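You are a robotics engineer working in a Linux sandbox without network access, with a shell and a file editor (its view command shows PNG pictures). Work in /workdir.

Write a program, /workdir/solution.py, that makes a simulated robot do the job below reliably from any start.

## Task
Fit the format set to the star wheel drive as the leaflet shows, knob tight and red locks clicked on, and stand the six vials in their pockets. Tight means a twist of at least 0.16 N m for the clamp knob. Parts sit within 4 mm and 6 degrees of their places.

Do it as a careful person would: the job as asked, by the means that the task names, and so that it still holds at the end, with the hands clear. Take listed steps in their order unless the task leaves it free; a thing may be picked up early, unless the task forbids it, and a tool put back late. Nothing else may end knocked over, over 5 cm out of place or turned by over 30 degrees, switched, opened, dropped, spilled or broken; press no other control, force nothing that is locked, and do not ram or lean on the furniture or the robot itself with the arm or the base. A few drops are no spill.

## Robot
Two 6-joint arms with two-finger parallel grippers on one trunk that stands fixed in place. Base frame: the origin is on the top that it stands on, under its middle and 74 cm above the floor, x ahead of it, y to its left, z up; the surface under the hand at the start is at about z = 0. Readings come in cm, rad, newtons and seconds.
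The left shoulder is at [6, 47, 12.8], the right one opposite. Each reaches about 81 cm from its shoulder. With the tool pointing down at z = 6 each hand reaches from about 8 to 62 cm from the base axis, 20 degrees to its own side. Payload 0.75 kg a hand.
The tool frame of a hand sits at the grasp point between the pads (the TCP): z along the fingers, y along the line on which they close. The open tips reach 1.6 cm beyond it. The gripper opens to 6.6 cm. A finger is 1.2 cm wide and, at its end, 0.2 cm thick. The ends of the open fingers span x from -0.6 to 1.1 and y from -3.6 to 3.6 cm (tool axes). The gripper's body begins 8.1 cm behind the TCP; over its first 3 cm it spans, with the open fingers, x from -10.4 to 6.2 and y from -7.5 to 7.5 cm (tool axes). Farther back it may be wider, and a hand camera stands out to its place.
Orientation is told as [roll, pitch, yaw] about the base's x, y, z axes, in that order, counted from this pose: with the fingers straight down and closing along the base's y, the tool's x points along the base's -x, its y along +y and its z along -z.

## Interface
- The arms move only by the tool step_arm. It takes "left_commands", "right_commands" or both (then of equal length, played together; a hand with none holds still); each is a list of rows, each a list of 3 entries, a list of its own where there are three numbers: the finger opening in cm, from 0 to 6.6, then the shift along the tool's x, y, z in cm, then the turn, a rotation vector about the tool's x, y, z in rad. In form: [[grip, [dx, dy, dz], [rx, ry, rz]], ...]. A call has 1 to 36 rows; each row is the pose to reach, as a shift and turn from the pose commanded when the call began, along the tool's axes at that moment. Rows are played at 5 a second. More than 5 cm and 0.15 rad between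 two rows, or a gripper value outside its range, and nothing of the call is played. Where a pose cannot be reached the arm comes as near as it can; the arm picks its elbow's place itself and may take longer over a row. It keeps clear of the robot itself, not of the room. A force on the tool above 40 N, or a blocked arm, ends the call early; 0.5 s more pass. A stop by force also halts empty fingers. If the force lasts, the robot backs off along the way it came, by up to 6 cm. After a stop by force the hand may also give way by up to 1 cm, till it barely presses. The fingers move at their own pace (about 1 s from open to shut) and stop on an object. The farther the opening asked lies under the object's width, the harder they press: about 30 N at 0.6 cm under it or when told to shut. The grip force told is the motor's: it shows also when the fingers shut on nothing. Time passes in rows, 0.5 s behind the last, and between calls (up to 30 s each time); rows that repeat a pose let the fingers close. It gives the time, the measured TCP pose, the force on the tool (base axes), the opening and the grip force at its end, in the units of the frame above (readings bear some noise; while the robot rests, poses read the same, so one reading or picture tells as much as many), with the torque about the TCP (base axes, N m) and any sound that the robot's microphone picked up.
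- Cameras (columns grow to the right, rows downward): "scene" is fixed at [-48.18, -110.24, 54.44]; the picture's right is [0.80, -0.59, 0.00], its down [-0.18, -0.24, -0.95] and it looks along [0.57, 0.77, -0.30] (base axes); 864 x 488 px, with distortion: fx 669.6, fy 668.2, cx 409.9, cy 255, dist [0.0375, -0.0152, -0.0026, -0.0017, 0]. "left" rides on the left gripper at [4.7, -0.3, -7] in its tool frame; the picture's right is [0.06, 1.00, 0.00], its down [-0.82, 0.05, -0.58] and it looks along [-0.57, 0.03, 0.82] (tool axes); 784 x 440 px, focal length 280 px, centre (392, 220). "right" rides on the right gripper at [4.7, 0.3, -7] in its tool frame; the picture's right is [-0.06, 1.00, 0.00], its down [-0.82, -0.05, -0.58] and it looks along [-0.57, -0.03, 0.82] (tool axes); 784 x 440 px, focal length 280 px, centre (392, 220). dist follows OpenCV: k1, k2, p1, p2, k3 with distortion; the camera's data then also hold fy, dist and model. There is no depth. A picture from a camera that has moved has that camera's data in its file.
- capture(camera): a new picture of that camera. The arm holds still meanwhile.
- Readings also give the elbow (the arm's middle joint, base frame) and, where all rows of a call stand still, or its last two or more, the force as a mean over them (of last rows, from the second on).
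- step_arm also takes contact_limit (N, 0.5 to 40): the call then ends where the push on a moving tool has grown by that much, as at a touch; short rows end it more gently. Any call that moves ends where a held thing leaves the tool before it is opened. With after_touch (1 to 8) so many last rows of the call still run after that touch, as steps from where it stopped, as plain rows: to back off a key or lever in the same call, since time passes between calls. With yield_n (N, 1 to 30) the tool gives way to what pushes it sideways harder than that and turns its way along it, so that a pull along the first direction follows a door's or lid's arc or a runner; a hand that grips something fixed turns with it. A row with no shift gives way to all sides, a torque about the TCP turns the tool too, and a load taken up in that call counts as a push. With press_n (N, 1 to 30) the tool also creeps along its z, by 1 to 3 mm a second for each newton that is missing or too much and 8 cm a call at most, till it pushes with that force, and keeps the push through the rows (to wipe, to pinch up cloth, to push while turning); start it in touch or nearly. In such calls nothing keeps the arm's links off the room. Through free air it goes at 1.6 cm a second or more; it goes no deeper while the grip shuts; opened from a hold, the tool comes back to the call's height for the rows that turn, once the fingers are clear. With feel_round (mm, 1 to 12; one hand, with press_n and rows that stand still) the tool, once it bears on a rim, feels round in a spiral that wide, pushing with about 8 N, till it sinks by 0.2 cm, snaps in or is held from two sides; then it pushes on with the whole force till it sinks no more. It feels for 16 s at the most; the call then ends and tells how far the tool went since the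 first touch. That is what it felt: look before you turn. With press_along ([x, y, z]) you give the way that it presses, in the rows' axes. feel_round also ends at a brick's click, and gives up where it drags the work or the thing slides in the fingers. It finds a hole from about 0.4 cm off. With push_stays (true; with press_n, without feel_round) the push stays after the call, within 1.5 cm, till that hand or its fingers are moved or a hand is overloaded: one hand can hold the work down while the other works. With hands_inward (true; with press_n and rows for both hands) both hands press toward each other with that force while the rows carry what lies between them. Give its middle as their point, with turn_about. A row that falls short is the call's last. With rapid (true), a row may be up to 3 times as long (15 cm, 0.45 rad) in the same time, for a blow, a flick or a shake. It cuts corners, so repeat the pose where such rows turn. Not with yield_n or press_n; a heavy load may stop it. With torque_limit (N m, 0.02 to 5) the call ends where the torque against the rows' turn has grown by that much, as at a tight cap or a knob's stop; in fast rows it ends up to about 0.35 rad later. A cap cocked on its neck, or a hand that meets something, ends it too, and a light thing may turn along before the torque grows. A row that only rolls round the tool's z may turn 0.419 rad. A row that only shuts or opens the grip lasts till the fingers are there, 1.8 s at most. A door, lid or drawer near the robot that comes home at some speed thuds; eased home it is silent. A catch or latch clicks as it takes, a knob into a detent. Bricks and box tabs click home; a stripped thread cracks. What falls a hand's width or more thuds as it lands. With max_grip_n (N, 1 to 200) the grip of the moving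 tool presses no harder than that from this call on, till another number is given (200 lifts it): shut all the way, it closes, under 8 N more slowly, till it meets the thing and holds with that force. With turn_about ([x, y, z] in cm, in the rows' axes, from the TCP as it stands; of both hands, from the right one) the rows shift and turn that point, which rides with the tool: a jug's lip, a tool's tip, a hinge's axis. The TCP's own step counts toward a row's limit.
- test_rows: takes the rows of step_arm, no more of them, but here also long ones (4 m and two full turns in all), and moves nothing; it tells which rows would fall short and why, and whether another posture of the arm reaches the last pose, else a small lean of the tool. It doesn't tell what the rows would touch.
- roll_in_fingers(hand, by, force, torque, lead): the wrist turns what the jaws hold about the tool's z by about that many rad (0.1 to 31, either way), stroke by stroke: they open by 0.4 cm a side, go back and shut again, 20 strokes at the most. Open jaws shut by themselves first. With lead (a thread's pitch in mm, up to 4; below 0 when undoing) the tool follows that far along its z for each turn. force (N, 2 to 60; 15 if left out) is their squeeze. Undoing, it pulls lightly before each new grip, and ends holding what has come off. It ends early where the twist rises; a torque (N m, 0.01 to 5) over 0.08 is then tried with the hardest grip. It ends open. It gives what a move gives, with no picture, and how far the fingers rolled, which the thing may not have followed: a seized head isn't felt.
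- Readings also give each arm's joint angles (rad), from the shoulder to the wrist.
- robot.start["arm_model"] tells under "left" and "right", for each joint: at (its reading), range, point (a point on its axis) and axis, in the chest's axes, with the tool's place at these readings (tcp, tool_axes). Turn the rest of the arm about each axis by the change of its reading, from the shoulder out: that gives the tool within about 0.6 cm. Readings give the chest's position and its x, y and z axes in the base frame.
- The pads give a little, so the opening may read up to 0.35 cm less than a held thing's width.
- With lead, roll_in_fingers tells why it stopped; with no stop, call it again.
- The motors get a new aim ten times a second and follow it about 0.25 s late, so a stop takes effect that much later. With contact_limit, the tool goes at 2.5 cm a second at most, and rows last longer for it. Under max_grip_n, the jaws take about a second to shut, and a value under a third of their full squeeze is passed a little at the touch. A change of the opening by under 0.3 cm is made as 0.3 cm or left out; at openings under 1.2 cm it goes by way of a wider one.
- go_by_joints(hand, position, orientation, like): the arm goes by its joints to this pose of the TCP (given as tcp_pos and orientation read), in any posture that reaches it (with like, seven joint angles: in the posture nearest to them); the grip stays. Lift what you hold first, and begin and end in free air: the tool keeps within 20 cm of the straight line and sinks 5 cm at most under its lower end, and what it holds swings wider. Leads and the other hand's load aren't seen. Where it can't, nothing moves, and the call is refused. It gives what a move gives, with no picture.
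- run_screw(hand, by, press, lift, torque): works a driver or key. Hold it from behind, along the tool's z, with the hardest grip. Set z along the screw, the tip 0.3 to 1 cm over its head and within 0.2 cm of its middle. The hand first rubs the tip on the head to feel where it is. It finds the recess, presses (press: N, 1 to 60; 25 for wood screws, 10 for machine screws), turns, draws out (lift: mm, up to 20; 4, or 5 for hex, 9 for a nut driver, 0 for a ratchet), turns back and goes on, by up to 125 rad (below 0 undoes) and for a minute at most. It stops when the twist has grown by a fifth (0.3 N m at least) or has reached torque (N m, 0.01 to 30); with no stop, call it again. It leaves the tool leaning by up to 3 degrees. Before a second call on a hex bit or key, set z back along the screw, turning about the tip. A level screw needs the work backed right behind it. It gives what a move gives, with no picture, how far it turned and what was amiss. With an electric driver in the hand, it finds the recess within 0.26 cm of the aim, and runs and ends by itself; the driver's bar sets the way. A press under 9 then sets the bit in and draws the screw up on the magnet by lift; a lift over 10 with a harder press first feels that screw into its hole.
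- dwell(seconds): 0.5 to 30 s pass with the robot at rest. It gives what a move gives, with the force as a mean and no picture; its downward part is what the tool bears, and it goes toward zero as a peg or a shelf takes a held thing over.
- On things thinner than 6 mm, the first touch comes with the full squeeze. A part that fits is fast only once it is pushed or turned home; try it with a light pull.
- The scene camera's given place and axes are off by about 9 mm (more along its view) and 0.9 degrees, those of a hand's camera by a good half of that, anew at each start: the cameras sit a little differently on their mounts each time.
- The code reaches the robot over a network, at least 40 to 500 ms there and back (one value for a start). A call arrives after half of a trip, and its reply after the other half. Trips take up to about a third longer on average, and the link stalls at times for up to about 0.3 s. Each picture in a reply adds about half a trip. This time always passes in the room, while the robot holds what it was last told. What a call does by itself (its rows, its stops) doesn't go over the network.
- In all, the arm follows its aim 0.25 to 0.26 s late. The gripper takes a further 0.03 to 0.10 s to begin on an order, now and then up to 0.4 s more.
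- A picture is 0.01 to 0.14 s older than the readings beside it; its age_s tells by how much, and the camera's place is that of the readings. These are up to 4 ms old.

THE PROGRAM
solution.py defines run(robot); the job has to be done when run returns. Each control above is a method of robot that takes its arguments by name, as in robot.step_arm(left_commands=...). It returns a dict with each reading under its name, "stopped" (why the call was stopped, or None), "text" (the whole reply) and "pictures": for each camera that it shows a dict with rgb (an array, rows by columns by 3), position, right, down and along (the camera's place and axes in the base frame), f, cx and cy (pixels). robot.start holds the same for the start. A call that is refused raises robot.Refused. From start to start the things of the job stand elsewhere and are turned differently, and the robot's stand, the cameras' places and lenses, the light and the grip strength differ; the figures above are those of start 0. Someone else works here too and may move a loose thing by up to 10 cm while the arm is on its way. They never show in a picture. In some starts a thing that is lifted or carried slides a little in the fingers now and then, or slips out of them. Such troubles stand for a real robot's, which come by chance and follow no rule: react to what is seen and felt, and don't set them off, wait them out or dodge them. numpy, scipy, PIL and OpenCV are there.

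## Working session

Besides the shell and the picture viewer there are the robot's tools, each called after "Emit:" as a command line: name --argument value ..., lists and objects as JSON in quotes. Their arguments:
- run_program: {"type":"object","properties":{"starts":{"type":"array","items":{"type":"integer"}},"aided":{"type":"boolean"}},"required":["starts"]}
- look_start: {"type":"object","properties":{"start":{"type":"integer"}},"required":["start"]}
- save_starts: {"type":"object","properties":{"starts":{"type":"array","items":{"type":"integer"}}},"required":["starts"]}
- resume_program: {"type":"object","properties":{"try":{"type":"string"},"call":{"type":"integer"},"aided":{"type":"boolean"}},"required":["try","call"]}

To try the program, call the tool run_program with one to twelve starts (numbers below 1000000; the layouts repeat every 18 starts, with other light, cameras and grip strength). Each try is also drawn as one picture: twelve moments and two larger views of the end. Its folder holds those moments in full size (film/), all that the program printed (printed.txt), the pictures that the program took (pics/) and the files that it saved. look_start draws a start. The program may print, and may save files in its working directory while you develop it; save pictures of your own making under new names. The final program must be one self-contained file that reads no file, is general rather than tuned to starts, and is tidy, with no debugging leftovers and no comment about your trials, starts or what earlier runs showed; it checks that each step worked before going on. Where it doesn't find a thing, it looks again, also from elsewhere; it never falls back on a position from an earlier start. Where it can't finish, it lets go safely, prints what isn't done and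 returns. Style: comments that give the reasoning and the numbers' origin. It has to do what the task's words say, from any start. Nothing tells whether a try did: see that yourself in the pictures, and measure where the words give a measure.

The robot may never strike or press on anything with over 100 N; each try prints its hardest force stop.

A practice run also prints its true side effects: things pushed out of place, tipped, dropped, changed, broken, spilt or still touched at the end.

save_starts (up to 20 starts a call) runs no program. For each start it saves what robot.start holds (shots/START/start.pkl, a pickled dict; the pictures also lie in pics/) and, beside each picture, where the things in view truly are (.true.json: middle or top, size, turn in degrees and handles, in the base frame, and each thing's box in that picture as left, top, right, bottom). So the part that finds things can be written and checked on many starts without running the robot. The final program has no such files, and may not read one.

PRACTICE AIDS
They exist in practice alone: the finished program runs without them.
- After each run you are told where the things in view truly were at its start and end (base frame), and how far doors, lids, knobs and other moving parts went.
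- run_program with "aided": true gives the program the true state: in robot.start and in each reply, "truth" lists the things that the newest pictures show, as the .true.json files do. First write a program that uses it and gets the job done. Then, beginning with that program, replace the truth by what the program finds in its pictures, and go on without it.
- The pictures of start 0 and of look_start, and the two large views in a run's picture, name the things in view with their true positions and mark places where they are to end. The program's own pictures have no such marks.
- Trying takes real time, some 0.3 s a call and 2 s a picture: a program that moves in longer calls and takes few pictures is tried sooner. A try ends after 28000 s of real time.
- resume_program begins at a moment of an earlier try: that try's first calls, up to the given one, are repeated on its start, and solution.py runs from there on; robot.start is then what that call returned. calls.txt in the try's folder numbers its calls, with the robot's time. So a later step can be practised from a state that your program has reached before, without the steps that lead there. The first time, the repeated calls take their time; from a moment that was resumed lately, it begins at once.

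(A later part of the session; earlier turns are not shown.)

```bash
cd /workdir; cat src/h_plan.py src/i_travel.py src/m_job.py
```

```text
# ---------------------------------------------------------------- choosing grasps

STEP = np.radians(15)


def grasp(kind, yaw, tilt):
    """The tool's pose in the part's frame. Only the last cm of the fingers touches, around x = 0.3."""
    R = tool_turn(yaw, tilt)
    pad = np.array([0.0 if kind is KNOB and abs(tilt) < 0.01 else 0.3, 0, FINGER_TIP - kind.depth])
    hold = kind.hold
    if abs(tilt) < 1 and kind in (RING, WASHER, WHEEL, GUIDE):
        # On a flat part, the lower corner of a tilted fingertip must not reach deeper than a level one.
        hold += max((R @ (pad - [x, 0, FINGER_TIP]))[2] for x in (-0.2, 0.85)) - kind.depth
    return pose(UP * hold - R @ pad, R)


def jaw_opening(kind):
    """Wide enough for a part that is 5 mm off, or a knob taken across its lobes."""
    return min(OPEN, kind.width + (1.6 if kind is KNOB else 1.1))


def pose_cost(arm, bodies, T, opening, rise):
    """How awkward it is to come down to T from rise cm above; infinite where that can't be done."""
    if T[2, 2] > -0.5 or abs(T[2, 1]) > 0.6 or not arm.reaches(T) or not arm.reaches(lifted(T, rise), 58.6):
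        return np.inf
    gaps = clearances(bodies, T, hand_points(opening))
    if gaps.min() < 0:
        return np.inf
    q = arm.joints_for(T)
    strain = (max(arm.stretch(lifted(T, rise)) - 52, 0) / 5) ** 2 + q[3] ** 2 + (q[5] / 2.2) ** 2 + max(0.8 - q[4], 0) * 4
    return strain + 6 * np.exp(-gaps[1:] / 0.35).sum() + 0.5 * np.exp(-gaps[1:] / 1.2).sum()


class Move:
    """One arm takes a part with the grasp (yaw, tilt) and brings it to the pose goal."""

    def __init__(self, cost, arm, yaw, tilt, goal):
        self.cost, self.arm, self.yaw, self.tilt, self.goal = cost, arm, yaw, tilt, goal


class Planner:
    """Weighs the ways to bring one part somewhere, with the table as it is now."""

    # Tilts of the fingers against the part's axis; those past 50 degrees serve to turn a part over.
    TILTS = np.radians(np.arange(-170, 181, 10))

    def __init__(self, arms, bench, thing):
        self.arms, self.bench, self.thing, self.kind = arms, bench, thing, thing.kind
        self.bodies = bench.bodies(without=thing)
        self.known = {}

    def costs(self, arm, X, tilt, rise):
        """The cost of each direction of the grasp, for the part at X."""
        key = arm.name, X.tobytes(), tilt, rise
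            self.known[key] = np.array([pose_cost(arm, self.bodies, X @ grasp(self.kind, yaw, tilt), jaw_opening(self.kind), rise)
                                        for yaw in self.kind.grips])

    def move(self, X, goal, rise=4.0, most_tilt=pi, tilt_cost=3.0):
        """The best single move from X to goal, or None. The goal may be turned as the part's symmetry allows."""
        best, grips = None, self.kind.grips
        turns = grips[:, None] - grips
        alike = abs(wrap(turns, self.kind.period or STEP)) < 1e-6
        for tilt in sorted(self.TILTS[abs(self.TILTS) <= most_tilt], key=abs):
            base = tilt_cost * tilt ** 2
            for arm in self.arms:
                if best and base > best.cost:
                    return best
                taking = self.costs(arm, X, tilt, 5.0)
                if taking.min() == np.inf:
                    continue
                total = np.where(alike, base + taking[:, None] + self.costs(arm, goal, tilt, rise), np.inf)
                # All else being equal, the wrist had better roll little between the two places.
                total = total + 0.1 * abs(wrap(heading(goal[:3, 0]) - heading(X[:3, 0]) - turns))
                i, j = np.unravel_index(total.argmin(), total.shape)
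                if total[i, j] < (best.cost if best else np.inf):
                    best = Move(total[i, j], arm, grips[i], tilt, goal @ pose(R=rz(-turns[i, j])))
        return best

    def free_places(self):
        """Places on the bare table with room for the part and the fingers, roomy ones first, 5 cm apart."""
        grid = np.array([[x, y, 0.5] for x in np.arange(8, 60, 1.5) for y in np.arange(-40, 40, 1.5)])
        room = np.min([prism.distance(apply(body.back, grid)) - body.room for body in self.bodies for prism in body.prisms], 0)
        need = 4.0 if self.kind is GUIDE else self.kind.radius + 1.2
        places = []
        for k in np.argsort(-room):
            if room[k] > need and self.bench.on_table(grid[k], 8) and all(norm(grid[k] - p) > 5 for p in places):
                places.append(grid[k])
        return [p * [1, 1, 0] for p in places]

    def has_room(self, X):
        skin = np.c_[self.kind.skin, np.zeros(len(self.kind.skin))]
        return clearances(self.bodies, X, skin)[1:].min() > 1.0

    def stopover(self, goal, rise, most_tilt):
        """The best move to a free place from which one more move leads to the goal, or None."""
        X, best = self.thing.X, None
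        places = sorted(self.free_places(), key=lambda p: max(norm(p - arm.shoulder) for arm in self.arms))
        tried = 0
        for place in places:
            for yaw in np.arange(12) * pi / 6 if self.kind is GUIDE else [0]:
                Y = pose(place, rz(yaw))
                first = self.has_room(Y) and self.move(X, Y, tilt_cost=3.0 * (lean_of(X) < 0.8))
                second = first and self.move(Y, goal, rise, most_tilt)
                if second:
                    tried += 1
                    first.cost += second.cost
                    if not best or first.cost < best.cost:
                        best = first
            if tried >= 4:
                break
        return best


# ---------------------------------------------------------------- getting about

SAFE_HEIGHT = 11.5   # a cm over the fitted knob, the highest thing but the leaflet


def carried_points(arm):
    """The points of the hand and of what it holds."""
    points = hand_points(round(min(max(arm.opening, arm.grip), OPEN), 1))
    if arm.load:
        skin = apply(arm.hold, arm.load.kind.skin)
        points = np.vstack([points, np.c_[skin, np.zeros(len(skin))]])
    return points


def aloft(arm, T, floor, radius=np.inf):
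    """T raised until all that the hand carries is above floor, and drawn in to radius from the waist.

    Where the arm couldn't hold the tool like that, it is tipped about the TCP.
    """
    out = (T[:3, 3] - arm.shoulder) * [1, 1, 0]
    pull = out * min(radius / norm(out) - 1, 0)
    points = carried_points(arm)[:, :3]
    for tip in sorted(np.arange(-0.8, 0.81, 0.1), key=abs):
        U = nudge(T, np.r_[pull, tip * np.cross(out, UP) / norm(out)])
        U = lifted(U, max(floor - apply(U, points)[:, 2].min(), 0))
        if arm.reaches(U, 58.8):
            return U
    return None


def way_to(arm, bodies, goal, rise=0.0):
    """Joints for a clear way to goal: rise cm straight up, then over everything, and down. None if there is none."""
    points = carried_points(arm)
    # A joint that was left at the end of its range comes off it first.
    begin = lifted(arm.tool_at(np.clip(arm.q, arm.limits[:, 0] + 0.15, arm.limits[:, 1] - 0.15)), rise)
    up = arm.line(arm.tool, begin) + [arm.joints_for(begin)] if rise else []

    def is_clear(path, room):
        return all(arm.elbow_is_clear(q, 1.0) and (clearances(bodies, arm.tool_at(q), points) > room).all() for q in path)

    # Where the hand begins or ends too near to something, it is enough that it comes no nearer.
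    first, last = (np.minimum(clearances(bodies, T, points) - 0.15, 0) for T in (begin, goal))
    step = gap(goal, begin)
    if norm(step[:2]) < 6 and norm(step[3:]) < 0.6 and is_clear(arm.line(begin, goal, 1.0), np.minimum(first, last) + 0.15):
        return up + arm.line(begin, goal)
    for floor, radius in [(SAFE_HEIGHT + extra, r) for extra in (0, 6, 12) for r in (np.inf, 50, 42, 33)]:
        stops = [aloft(arm, begin, floor), aloft(arm, begin, floor, radius), aloft(arm, goal, floor, radius), aloft(arm, goal, floor)]
        if any(T is None for T in stops):
            continue
        joints = [arm.joints_for(T) for T in stops]
        over = [q for a, b in zip(joints, joints[1:]) if norm(a - b) > 0.001 for q in arm.swing(a, b)]
        climb, descent = arm.line(begin, stops[0], 3.0), arm.line(stops[3], goal, 3.0)
        if is_clear(over, np.minimum(first, last) + 0.6) and is_clear(climb, first) and is_clear(descent, last):
            return up + climb + over + descent
    return None


def viewpoint(arm, target, distance, yaw, tilt, row=110):
    """The tool's pose for a picture that shows target in that row of its middle column."""
    R = tool_turn(yaw, tilt)
    ray = R @ arm.mount()[:3, :3] @ np.array([0, (row - 220) / 280, 1])
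    return pose(np.asarray(target) - ray / norm(ray) * distance - R @ arm.mount()[:3, 3], R)


class Lookout:
    """Chooses high viewpoints until every spot on the table has been seen well, or once more."""

    def __init__(self, bench, samples):
        """samples holds a view of each arm with open fingers: it tells which pixels they cover."""
        self.bench = bench
        spots = np.array([[x, y, 1] for x in np.arange(-4, 72, 2.5) for y in np.arange(-62, 62, 2.5)])
        room = np.min([prism.distance(apply(body.back, spots)) for body in bench.fixtures()[1:] for prism in body.prisms
                       if body.prisms is not BOARD.solid], 0)
        self.spots = spots[bench.on_table(spots, 1) & (room > 1)]
        self.times = np.zeros(len(self.spots))
        self.outlooks = [(view.arm, T, self.covered(view, T @ view.arm.mount()))
                         for view in samples for T in self.poses(view.arm)]

    def poses(self, arm):
        bodies = self.bench.fixtures()
        for bearing in -arm.side * np.arange(-0.25, 1.8, 0.25):
            for radius, height in ((20, 24), (30, 24), (38, 24), (45, 20)):
                for turn in np.arange(-2.4, 2.5, 0.8):
                    for tilt in (0, 0.35):
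                        T = pose([*arm.shoulder[:2] + polar(radius, bearing)[0], height], tool_turn(bearing + turn, tilt))
                        if arm.reaches(T) and clearances(bodies, T, hand_points(OPEN)).min() > 2.5:
                            yield T

    def covered(self, view, camera):
        """The spots that a camera sees with 2 cm around them, steeply, and at 6 pixels a cm or more."""
        view = copy.copy(view)
        view.camera = camera
        to = self.spots - view.eye
        good = (norm(to, axis=1) < 46) & (-to[:, 2] > 0.62 * norm(to, axis=1))
        for margin in ([2, 0, 0], [-2, 0, 0], [0, 2, 0], [0, -2, 0]):
            good &= view.shows(view.project(self.spots + margin))
        good[good] = self.bench.in_sight(self.spots[good], view.eye)
        return good

    def note(self, view):
        self.times += self.covered(view, view.camera)

    def plan(self, worth, most):
        """Up to most outlooks that see the most of what is worth seeing, in an order with short ways."""
        worth, chosen = worth.copy(), []
        while len(chosen) < most:
            arm, T, covered = max(self.outlooks, key=lambda outlook: worth @ outlook[2])
            if worth @ covered < 6:
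                break
            chosen.append((arm, T))
            worth[covered] = 0
        return sorted(chosen, key=lambda c: (c[0].side, c[0].side * c[0].joints_for(c[1])[0]))


# ---------------------------------------------------------------- the job

# Looks at the drive for calibration: distance, turn from the arm's own bearing, tilt, and row in the picture.
# They differ widely in posture, so that each joint's error shows.
DRIVE_LOOKS = [(36, -0.4, 0.1, 100), (30, 0, 0.3, 90), (24, 0.6, 0.25, 120), (24, -1.0, 0, 90),
               (22, -0.5, 0.45, 110), (22, 0.1, 0.15, 70), (28, 0.9, 0, 130), (26, -1.3, 0.35, 100)]


class Job:
    def __init__(self, robot):
        self.robot = robot
        self.arms = [Arm(robot, 'left'), Arm(robot, 'right')]
        self.calibration = Calibration(self.arms)
        self.bench = Bench(self.arms, self.calibration)
        self.out = None                # the arm that is away from its rest; only one is at a time
        self.lookout = None

    # -- getting about

    @staticmethod
    def rest_pose(arm):
        return pose(arm.shoulder + [26, 0, 13], tool_turn(0))

    def travel(self, arm, goal, rise=0.0):
        if self.out not in (None, arm):
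            self.travel(self.out, self.rest_pose(self.out))
        self.out = arm
        bodies = self.bench.bodies(without=arm.load)
        path = way_to(arm, bodies, goal, rise)
        if path is None:
            # Every place can be reached from the rest pose, though not always from every other.
            arm.follow(way_to(arm, bodies, self.rest_pose(arm), rise) or [])
            path = way_to(arm, bodies, goal)
        if path is None:
            raise Trouble(f'the {arm.name} arm has no clear way')
        arm.follow(path)

    # -- finding the drive

    def look_at_drive(self, arm, distance, turn, tilt, row):
        """A picture of the drive, or, until it is found, of the table's middle between the arms."""
        found = self.calibration.place is not None
        middle = self.bench.drive[:3, 3] + UP * 2 if found else np.array([34, 0, 1.2])
        bearing = heading(middle - arm.shoulder)
        # Where the arm is too short, the hand stays farther back and looks more ahead.
        for k in range(30):
            T = viewpoint(arm, middle, distance, bearing - arm.side * turn * 0.9 ** k, tilt + 0.05 * k, row + 6 * k)
            if arm.reaches(T):
                break
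        arm.follow(arm.swing(arm.q, arm.joints_for(T)))
        view = arm.look()
        self.calibration.add_fingers(view)
        arm.place(view)
        # The grids span what the errors still allow: a few degrees at the wrist are 6 cm on the table.
        sightings = sum(s[0] is arm for s in self.calibration.sightings)
        reach, pitch, turns = (12, 0.7, 6) if not found else (6, 0.6, 3) if sightings < 2 else (1.2, 0.3, 1)
        centre = self.bench.drive if found else pose(middle * [1, 1, 0])
        steps = np.arange(-reach, reach + 0.01, pitch)
        poses = [nudge(centre, [x, y, 0, 0, 0, 0.05 * k]) for x in steps for y in steps for k in range(-turns, turns + 1)]
        fit = max((Fit([view], PLATE, X, [1.5] * 3 + [0.05] * 3, spreads=(6, 4, 3, 3, 2, 1.5, 1))
                   for X in best_places(view, PLATE, poses, 4, 12 if sightings < 2 else 4)), key=lambda f: f.quality)
        if fit.quality > 0.6:
            self.calibration.add_drive(view, fit)
        return view

    def calibrate(self):
        """Finds the drive and the arms' errors. All these poses are well above everything on the table."""
        views = []
        for arm in self.arms:
            arm.follow(arm.swing(arm.q, arm.joints_for(self.rest_pose(arm))))
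        for arm in self.arms:
            for k, look in enumerate(DRIVE_LOOKS * 2):
                sightings = sum(s[0] is arm for s in self.calibration.sightings)
                if k >= len(DRIVE_LOOKS) and sightings >= 6:
                    break
                views.append(self.look_at_drive(arm, *look))
            else:
                raise Trouble('the drive is not to be seen')
            self.out = arm
            if arm is self.arms[0]:
                arm.follow(arm.swing(arm.q, arm.joints_for(self.rest_pose(arm))))
        return [view.arm.place(view) for view in views]
```

```bash
cd /workdir/dev; cat build.sh lib.py data.py t2.py z_log.py x_survey.py mkres.py sim.py; cat x_ins.py
```

```text
#!/bin/bash
# usage: build.sh experiment.py  -> solution.py with logging
cd /workdir; cat src/[a-y]_*.py ${1:+dev/$1} dev/z_log.py > solution.py; python3 -m py_compile solution.py
import glob,pickle,time,json
exec(''.join(open(f).read() for f in sorted(glob.glob('/workdir/src/[a-y]_*.py'))))
from plot import *
np.set_printoptions(precision=3,suppress=True,linewidth=170)
def campose(p):
    R=np.array([p['right'],p['down'],p['along']]).T; u,s,vt=np.linalg.svd(R); return pose(p['position'],u@vt)
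def overlay(v,items,z=2,crop=None,size=None):
    im=cv2.resize(v.rgb[:,:,::-1],None,fx=z,fy=z,interpolation=cv2.INTER_CUBIC)
    for k,(model,X) in enumerate(items):
        E=visible_edges(model,X,v.eye); uv=v.project(apply(X,E[:,:3]))
        for p in uv[v.shows(uv)]: cv2.circle(im,tuple(np.round((p+.5)*z-.5).astype(int).tolist()),1,[(0,255,255),(255,0,255),(0,255,0)][k%3],-1)
    if crop is not None:
        c=v.project(crop)*z; w,h=size; im=cv2.getRectSubPix(im,(w,h),(float(c[0]),float(c[1])))
    return im
def load(run,start="*"):
    d=glob.glob(f'/workdir/runs/{run:03d}_start{start}')[0]; L=pickle.load(open(d+'/log.pkl','rb')); L['dir']=d
    L['files']=[f for f in sorted(glob.glob(d+'/pics/*.png'),key=lambda f:int(f.split('/')[-1].split('_')[0])) if '/000_' not in f]; return L
def getview(L,i,camera=None):
    m=L['views'][i]; rgb=cv2.imread(L['files'][m['pic']])[:,:,::-1]
    p=L['calls'][m['call']-1][2]['pictures'][m['hand']]; v=View(dict(rgb=rgb,f=p['f'],cx=p['cx'],cy=p['cy']),m['camera']); v.block_fingers(m['tool'],m['opening']); v.tool=m['tool']; v.meta=m
    if camera is not None: v.camera=camera
    return v

class Fake:
    def __init__(s,start): s.start=start
from lib import *
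NAMES={'bronze thrust ring':RING,'thick steel washer':WASHER,'star wheel':WHEEL,'curved guide':GUIDE,'clamp knob':KNOB,'quick lock':LOCK,'test vial':VIAL}
STARTS=[0,5,7,8,9,10,12,14,15]
def dataset(s,run=15):
    L=load(run,s); arms=[Arm(Fake(L['start']),h) for h in('left','right')]; cal=Calibration(arms); cal.place=L['cal'][0]
    for a,e in zip(arms,L['cal'][1]): a.errors=e
    b=Bench(arms,cal); views=[]; truth=[]
    for i in range(len(L['views'])):
        v=getview(L,i); v.arm=arms[v.meta['hand']=='right']; v.q=v.meta['q']; v.opening=v.meta['opening']; views.append(v.arm.place(v))
        truth+=[t for t in v.meta['truth'] or [] if t['name'] in NAMES and not any(t['centre']==u['centre'] for u in truth)]
    return arms,b,views,truth
def nearest_views(views,p,n):
    c=[(norm(v.eye-p),i) for i,v in enumerate(views) if all(v.shows(v.project(np.array(p)+d)) for d in ([2,0,0],[-2,0,0],[0,2,0],[0,-2,0]))]
    return [views[i] for d,i in sorted(c)[:n]]
def set_grey(arms,b,views):
    spots=np.array([[x,y,0] for x in np.arange(10,60,2.) for y in np.arange(-50,50,2.)])
    for arm in arms:
        px=[]
        for v in views[:16]:
            if v.arm is arm:
                p=v.project(spots); k=v.shows(p)&b.in_sight(spots,v.eye); px.append(v.sample(p[k][None])[0])
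        arm.grey=np.median(np.vstack(px),0)
from data import *
ims=[]
for s in STARTS:
    arms,b,views,truth=dataset(s); b.leaflet=b.drive@pose([16.5,0,0]); set_grey(arms,b,views)
    t=time.time(); fs=[(f,v) for v in views[16:] for f in scan(v,b,BOARD)]; fs.sort(key=lambda f:-f[0].quality*f[0].count)
    print(s,'%.1fs'%(time.time()-t),[('%.2f'%f.quality,f.count,np.round(gap(f.X,b.drive)[[0,1,2,5]],2).tolist()) for f,v in fs[:4]])
    f,v=fs[0]; ims.append(overlay(v,[(BOARD.model,f.X)],2,f.X[:3,3],(520,360)))
    lf=Fit(views[:16],LEAFLET,b.leaflet,[2,2,.05,.002,.002,.05],spreads=(8,6,4,3,2,1.5,1)); print('   leaflet %.2f'%lf.quality,lf.count,gap(lf.X,b.drive))
grid(ims,3,'/workdir/viz/a.png')


# ---- development logging
import pickle, time, traceback
LOG = dict(calls=[], fits=[], views=[], notes=[])
class Logged:
    def __init__(s, robot):
        s._r = robot; s.start = robot.start; s.Refused = robot.Refused; s.n = 0; s.caps = 0; s.truth = robot.start.get('truth')
        LOG['start'] = s.strip(robot.start)
    def strip(s, r):
        r = dict(r); r['pictures'] = {c: {k: v for k, v in p.items() if k != 'rgb'} for c, p in r.get('pictures', {}).items()}; return r
    def __getattr__(s, name):
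        def call(**k):
            r = getattr(s._r, name)(**k); s.n += 1; s.caps += len(r.get('pictures', {}))
            if r.get('truth') and r.get('pictures'): s.truth = r['truth']
            LOG['calls'].append((name, k, s.strip(r)))
            if r.get('stopped'): print('   [call', s.n, name, 'stopped:', r['stopped'], ']')
            return r
        return call
_look = Arm.look
def look(self):
    v = _look(self); v.id = len(LOG['views'])
    LOG['views'].append(dict(hand=self.name, pic=self.robot.caps - 1, call=self.robot.n, camera=v.camera, tool=v.tool, q=v.q, opening=self.opening, truth=self.robot.truth)); return v
Arm.look = look
_fit = Fit.__init__
def fit_init(self, views, model, guess, sigma, *a, **k):
    _fit(self, views, model, guess, sigma, *a, **k)
    name = next((n for n, m in globals().items() if m is model or (isinstance(m, Kind) and m.model is model)), None)
    if name and all(hasattr(v, 'id') for v in views):
        LOG['fits'].append(dict(views=[v.id for v in views], cams=[v.camera for v in views], model=name, guess=guess, sigma=sigma, X=self.X, q=self.quality, n=self.count))
Fit.__init__ = fit_init
_run = run
def run(robot):
    import builtins; out = open('out.txt', 'w'); globals()['print'] = lambda *a, **k: builtins.print(*a, file=out, flush=True)
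    np.set_printoptions(precision=1, suppress=True, linewidth=200, formatter={'float': lambda x: '%.1f' % x})
    t = time.time(); r = Logged(robot); globals()['ROBOT'] = r
    try:
        _run(r)
    except Exception:
        print(traceback.format_exc()[-1500:])
    finally:
        pickle.dump(LOG, open('log.pkl', 'wb')); builtins.print('real', round(time.time() - t), 's; cpu', round(time.process_time()), 'calls', r.n, 'pics', r.caps)
def run(robot):
    job = Job(robot); views = job.calibrate(); b = job.bench; LOG['cal'] = (job.calibration.place, [a.errors for a in job.arms])
    print(job.calibration.place, len(job.calibration.sightings))
    b.leaflet = b.drive @ pose([16.5, 0, 0]); b.board = b.drive @ pose([4.5, 36.5, 0])
    t = time.process_time(); L = Lookout(b, [views[0], views[-1]]); print(len(L.spots), len(L.outlooks), time.process_time() - t)
    for v in views: L.note(v)
    print('seen', (L.times > 0).mean())
    for arm, T in L.plan((L.times < 1) * 1., 10):
        job.travel(arm, T); L.note(arm.look()); print(arm.name, T[:3, 3], (L.times > 0).mean())
# usage: mkres.py run start  -> prints RESUME = {...} for probes that begin in the middle of a try
import sys,base64
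from lib import *
L=load(int(sys.argv[1]),sys.argv[2]); S=L['start']
d=dict(arm_model=S['arm_model'],cal=L['cal'],snap=L.get('snap'))
print('import pickle,base64\nRESUME=pickle.loads(base64.b64decode(%r))'%base64.b64encode(pickle.dumps(d)).decode())
from lib import *
NAMES={'bronze thrust ring':RING,'thick steel washer':WASHER,'star wheel':WHEEL,'curved guide':GUIDE,'clamp knob':KNOB,'quick lock':LOCK,'test vial':VIAL}
DR={0:(28,-4),5:(28,-4),3:(33,1),8:(33,1),14:(33,1),15:(33,1),10:(38,6)}
def truth_things(th):
    out=[]
    for t in th:
        k=NAMES[t['name']]; X=pose([*t['centre'][:2],t['foot_top_z'][0]],rz(np.radians(t['yaw'])))
        if k is GUIDE: X=X@pose([1.75,0,0])
        out.append(Thing(k,X)); out[-1].t=t
    return out
def world(s):
    S=pickle.load(open(f'/workdir/shots/{s}/start.pkl','rb')); arms=[Arm(Fake(S),h) for h in('left','right')]; cal=Calibration(arms); cal.place=np.r_[DR.get(s,(38,-4)),0.]
    b=Bench(arms,cal); b.leaflet=b.drive@pose([16.5,0,0]); b.board=b.drive@pose([4.5,36.5,0]); th=[]
    for c in ('scene','left','right'):
        T=json.load(open(f'/workdir/shots/{s}/pics/000_{c}.true.json')); T=T if isinstance(T,list) else T['things']
        th+=[t for t in T if t['name'] in NAMES and not any(t['centre']==u['centre'] for u in th)]
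    b.things=truth_things(th); return arms,b
def seats(D):
    r=[(RING,D@pose([0,0,1.2]),7.8,.7),(WHEEL,D@pose([0,0,2]),7,.7),(WHEEL,D@pose([0,0,4.2]),4.8,.7),(WASHER,D@pose([0,0,6.4]),2.6,.7),(KNOB,D@pose([0,0,7.2]),1.8,0.01)]
    r+=[(GUIDE,D@pose([0,s*GUIDE_CIRCLE,2.8],rz(s*pi/2)),3.2,.7) for s in(1,-1)]+[(LOCK,D@pose([*p,4.2]),2,.7) for p in POSTS]
    return r+[(VIAL,D@pose([*polar(POCKET_CIRCLE,np.radians([a]))[0],1.2]),5,.7) for a in(45,90,135,-45,-90,-135)]
if __name__=='__main__':
  import sys
  for s in map(int,sys.argv[1:]):
    arms,b=world(s); t0=time.time(); line=[]
    for kind,goal,rise,mt in seats(b.drive):
        if not b.loose(kind): continue
        ms=[(Planner(arms,b,t).move(t.X,goal,rise,mt),t) for t in b.loose(kind)]; m,t=min(ms,key=lambda m:m[0].cost if m[0] else 1e9); txt=''
        if not m:
            m=Planner(arms,b,t).stopover(goal,rise,mt)
            if m: txt='via%s%.0f(%.0f,%.0f)'%(m.arm.name[0],m.tilt*57.3,*m.goal[:2,3]); t.X=m.goal; m=Planner(arms,b,t).move(t.X,goal,rise,mt)
        line.append(kind.name[:4]+':'+txt+('%s%.0f/%.0f'%(m.arm.name[0].upper(),m.tilt*57.3,m.cost) if m else 'NONE')); t.X=goal; t.fitted=True
    print(s,'%.0fs'%(time.time()-t0),' '.join(line))
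def go(arm, T, rest=1):
    arm.follow(arm.swing(arm.q, arm.joints_for(T)), rest)
def park(arm): go(arm, pose(arm.shoulder + [26, 0, 13], tool_turn(0)))
def azimuth(arm, p): return heading(np.asarray(p)[:2] - arm.shoulder[:2])
def calibrate(arms, cal):
    for arm in arms: park(arm)
    for arm in arms:
        for k, (d, yaw, tilt, row) in enumerate([(36, -.4, .1, 100), (30, 0, .3, 90), (24, .6, .25, 120), (24, -1.0, .0, 90), (22, -.5, .45, 110), (22, .1, .15, 70), (28, .9, 0, 130), (26, -1.3, .35, 100)]):
            c = np.array([34, 0, 1.2]) if cal.place is None else cal.drive[:3, 3] + UP * 2
            yaw = azimuth(arm, c) - arm.side * yaw
            while True:
                T = viewpoint(arm, c, d, yaw, tilt, row)
                if arm.reaches(T): break
                tilt += .05; row += 6; yaw += .1 * wrap(azimuth(arm, c) - yaw)
            go(arm, T); v = arm.look()
            cal.add_fingers(v); v.tool = arm.tool_at(v.q); v.camera = v.tool @ arm.mount(); v.block_fingers(v.tool, arm.opening)
            if cal.place is None: poses = [pose([x, y, 0], rz(a)) for x in np.arange(22, 46, .7) for y in np.arange(-12, 12, .7) for a in np.arange(-.3, .31, .05)]
            elif k < 2: poses = [nudge(cal.drive, np.r_[x, y, 0, 0, 0, a]) for x in np.arange(-6, 6, .6) for y in np.arange(-6, 6, .6) for a in np.arange(-.15, .16, .05)]
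            else: poses = [nudge(cal.drive, np.r_[x, y, 0, 0, 0, a]) for x in np.arange(-1.2, 1.21, .3) for y in np.arange(-1.2, 1.21, .3) for a in (-.03, 0, .03)]
            f = max((Fit([v], PLATE, X, [1.5] * 3 + [.05] * 3, spreads=(6, 4, 3, 3, 2, 1.5, 1)) for X in best_places(v, PLATE, poses, 4, 12 if k < 2 else 4)), key=lambda f: f.quality)
            if f.quality > .6: cal.add_drive(v, f)
        park(arm)
    print(cal.place, len(cal.sightings))
    LOG['cal'] = (cal.place, [a.errors for a in arms])

NAMES={'bronze thrust ring':RING,'thick steel washer':WASHER,'star wheel':WHEEL,'curved guide':GUIDE,'clamp knob':KNOB,'quick lock':LOCK,'test vial':VIAL}
def truth_things(th):
    out=[]
    for t in th:
        if t['name'] not in NAMES: continue
        k=NAMES[t['name']]; X=pose([*t['centre'][:2],t['foot_top_z'][0]],rz(np.radians(t['yaw'])))
        if k is GUIDE: X=X@pose([1.75,0,0])
        out.append(Thing(k,X))
    return out
def seats(D):
    r=[(RING,D@pose([0,0,1.2]),5.9,8.5),(WHEEL,D@pose([0,0,2]),5.9,8.5),(WHEEL,D@pose([0,0,4.2]),5.9,8.5),(WASHER,D@pose([0,0,6.4]),8.5,8.5),(KNOB,D@pose([0,0,7.2]),8.5,8.5)]
    r+=[(GUIDE,D@pose([0,s*GUIDE_CIRCLE,2.8],rz(s*pi/2)),5.38,5.38) for s in(1,-1)]+[(LOCK,D@pose([*p,4.2]),5.38,5.38) for p in POSTS]
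    return r+[(VIAL,D@pose([*polar(POCKET_CIRCLE,np.radians([a]))[0],1.2]),5,5) for a in(45,90,135,-45,-90,-135)]
MM = np.array([10, 10, 10, 57.3, 57.3, 57.3])
def extra(reply):
    return ' | '.join(l for l in reply['text'].split('\n') if not l.startswith(('time_s', 'left_', 'right_', 'chest', 'left joints allow', 'right joints allow', 'truth', 'stops so far')))
class X:
    def __init__(s, robot):
        s.robot = robot; s.arms = [Arm(robot, 'left'), Arm(robot, 'right')]; s.cal = Calibration(s.arms); s.active = None
        s.bench = Bench(s.arms, s.cal)
    def begin(s):
        calibrate(s.arms, s.cal); b = s.bench; b.leaflet = b.drive @ pose([16.5, 0, 0]); b.board = b.drive @ pose([4.5, 36.5, 0])
        b.things = truth_things(s.robot.start['truth'])
    def travel(s, arm, goal, rise=0.0):
        if s.active not in (None, arm):
            o = s.active; s.active = None; s.travel(o, pose(o.shoulder + [26, 0, 13], tool_turn(0)))
        s.active = arm
        path = way_to(arm, s.bench.bodies(arm.load), goal, rise)
        if path is None: raise Trouble('no way')
        arm.follow(path, 1)
    def take(s, t, m):
        arm, kind = m.arm, t.kind; G = grasp(kind, m.yaw, m.tilt); arm.grip = OPEN
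        s.travel(arm, lifted(t.X @ G, 6)); v = arm.look(); rng = np.arange(-1.5, 1.51, .2)
        poses = [nudge(t.X, np.r_[x, y, 0, 0, 0, a]) for x in rng for y in rng for a in ((-.04, 0, .04) if kind in (WHEEL, GUIDE) else np.arange(-.5, .55, .1) if kind is KNOB else (0,))]
        f = max((Fit([v], kind.model, P, [.5, .5, .1, .005, .005, .1 if kind.period else .001], s.bench.screens(t)) for P in best_places(v, kind.model, poses, 3, 4)), key=lambda f: f.quality)
        print(' seen q %.2f' % f.quality, f.count, gap(f.X, t.X) * MM); t.X = f.X; T = t.X @ G
        arm.grip = jaw_opening(kind); arm.move(lifted(T, -.2 if kind in (RING, WASHER, WHEEL, GUIDE) else 0), 1.5, 1); print(' down', gap(arm.tool, T) * MM)
        before = arm.tool; r = arm.set_grip(0); print(' shut', arm.opening, r[arm.name + '_grip_force'], gap(arm.tool, before) * MM, extra(r))
        arm.load, arm.hold = t, inv(arm.tool) @ t.X
    def check_hold(s, arm):
        v = arm.look(); t = arm.load
        f = Fit([v], t.kind.model, v.tool @ arm.hold, [.2, .1, .2, .02, .1, .03 if t.kind.period else .001], axes=v.tool[:3, :3])
        H = inv(v.tool) @ f.X; print(' hold q %.2f' % f.quality, f.count, gap(H, arm.hold) * MM, 'y %.2f' % apply(H, UP * t.kind.hold)[1], 'open', arm.opening); arm.hold = H
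    def state(s, arm, goal, r, tag):
        print(' ', tag, 't', r['time_s'], gap(arm.tool @ arm.hold, goal) * MM, 'F', np.array(r[arm.name + '_ft_force']), 'open', arm.opening, extra(r))
def rub(arm, reach, rows, twist=0.0):
    q = arm.q + arm.lag; r = norm((arm.tool[:3, 3] - arm.shoulder)[:2]); cmds = []
    for k in range(1, rows + 1):
        t = k / rows; d = np.zeros(6); d[0] = 1.6 * reach / r * sin(2 * pi * t) * (k < rows)
        d[4] = (1.6 * reach / 21 + .004) * [0, 1, 1, 0, -1, -1][k % 6] * (k < rows); d[5] = twist * sin(2 * pi * k / 9.) * (k < rows); cmds.append(q + d)
    lag = arm.lag; q0 = arm.q; rep = arm.send(cmds); return rep
def descend(arm, T, speed):
    path = arm.line(arm.tool, T, speed); begin = arm.q; lag = arm.lag; cmds = []; at = begin
    for q in path:
        low, high = arm.play_band(q); moved = q - at; lag = np.where(moved > .001, high, np.where(moved < -.001, low, lag)); at = np.where(abs(moved) > .001, q, at); cmds.append(q + lag)
    return arm.send(cmds)
def run(robot):
    s = X(robot); s.begin(); b = s.bench; LOG['snap'] = []
    for kind, goal, entry, clear in seats(b.drive):
        if not b.loose(kind): continue
        LOG['snap'].append((robot.n, [(t.kind.name, t.X, t.fitted) for t in b.things]))
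        rise = clear + .8 - goal[2, 3]; mt = .01 if kind is KNOB else .7
        m, t = min([(Planner(s.arms, b, t).move(t.X, goal, rise, mt), t) for t in b.loose(kind)], key=lambda m: m[0].cost if m[0] else 1e9)
        if not m:
            m = Planner(s.arms, b, t).stopover(goal, rise, mt); arm = m.arm; print(kind.name, 'relay', arm.name, m.goal[:3, 3]); s.take(t, m)
            s.travel(arm, lifted(m.goal, 3) @ inv(arm.hold), 4); s.check_hold(arm); descend(arm, lifted(m.goal, -.2) @ inv(arm.hold), 1.)
            arm.set_grip(jaw_opening(kind)); arm.load = None; t.X = m.goal; arm.lag = np.clip(arm.lag, *arm.play_band(arm.q)); arm.move(lifted(arm.tool, 6))
            m = Planner(s.arms, b, t).move(t.X, goal, rise, mt)
        arm = m.arm; print(kind.name, arm.name, 'tilt %.0f' % (m.tilt * 57.3), 'call', robot.n); s.take(t, m); goal = m.goal
        s.travel(arm, lifted(goal, rise + .7) @ inv(arm.hold), 4); s.check_hold(arm); height = lambda: (arm.tool @ arm.hold)[2, 3]
        at = lambda z: lifted(goal, z - goal[2, 3]) @ inv(arm.hold)
        for attempt in range(3):
            arm.move(at(entry + .4), 1.5, 1); print('  hover', gap(arm.tool @ arm.hold, at(entry + .4) @ arm.hold) * MM)
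            r = descend(arm, at(entry - .6), .4); s.state(arm, lifted(goal, entry - goal[2, 3]), r, 'touch')
            for reach, rows in ((.2, 18), (.35, 36)):
                if height() < entry - .25: break
                r = rub(arm, reach, rows, .02 * (kind in (GUIDE, WHEEL))); s.state(arm, lifted(goal, entry - goal[2, 3]), r, 'rub')
            if height() < entry - .25 or kind in (KNOB, LOCK): break
            arm.move(at(entry + 1.5), 1.5, 1); s.check_hold(arm)
        if kind is KNOB:
            for k in range(4):
                r = robot.roll_in_fingers(hand=arm.name, by=12.5, lead=1.25, torque=.25); arm.read(r); arm.lag = np.clip(arm.lag, *arm.play_band(arm.q)); s.state(arm, goal, r, 'roll'); arm.grip = arm.opening
                v = arm.look(); fs = [Fit([v], KNOB.model, lifted(goal, z) @ pose(R=rz(a)), [.05, .05, .3, .01, .01, .2]) for z in (0, .5, 1) for a in (0, .35, .7)]; f = max(fs, key=lambda f: f.quality); print('  knob', f.quality, gap(f.X, goal) * MM)
                if 'twist' in r['text']: break
        else:
            r = descend(arm, at(goal[2, 3] - .4), .7); s.state(arm, goal, r, 'seat')
            if kind is LOCK:
                for k in range(4):
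                    if 'click' in r['text']: break
                    r = arm.send([arm.joints_for(lifted(arm.tool_at(arm.q + arm.lag), -.3 * (j + 1))) for j in range(3)]); s.state(arm, goal, r, 'push')
                s.check_hold(arm); r = descend(arm, arm.tool, 1)
        arm.set_grip(jaw_opening(kind)); arm.load = None; t.X = goal; t.fitted = True; arm.lag = np.clip(arm.lag, *arm.play_band(arm.q))
        arm.move(lifted(arm.tool, rise + 1), 2, 1); v = arm.look(); f = Fit([v], kind.model, goal, [.1, .1, .2, .02, .02, .02], b.screens(t)); print('  check q %.2f' % f.quality, f.count, gap(f.X, goal) * MM)
```

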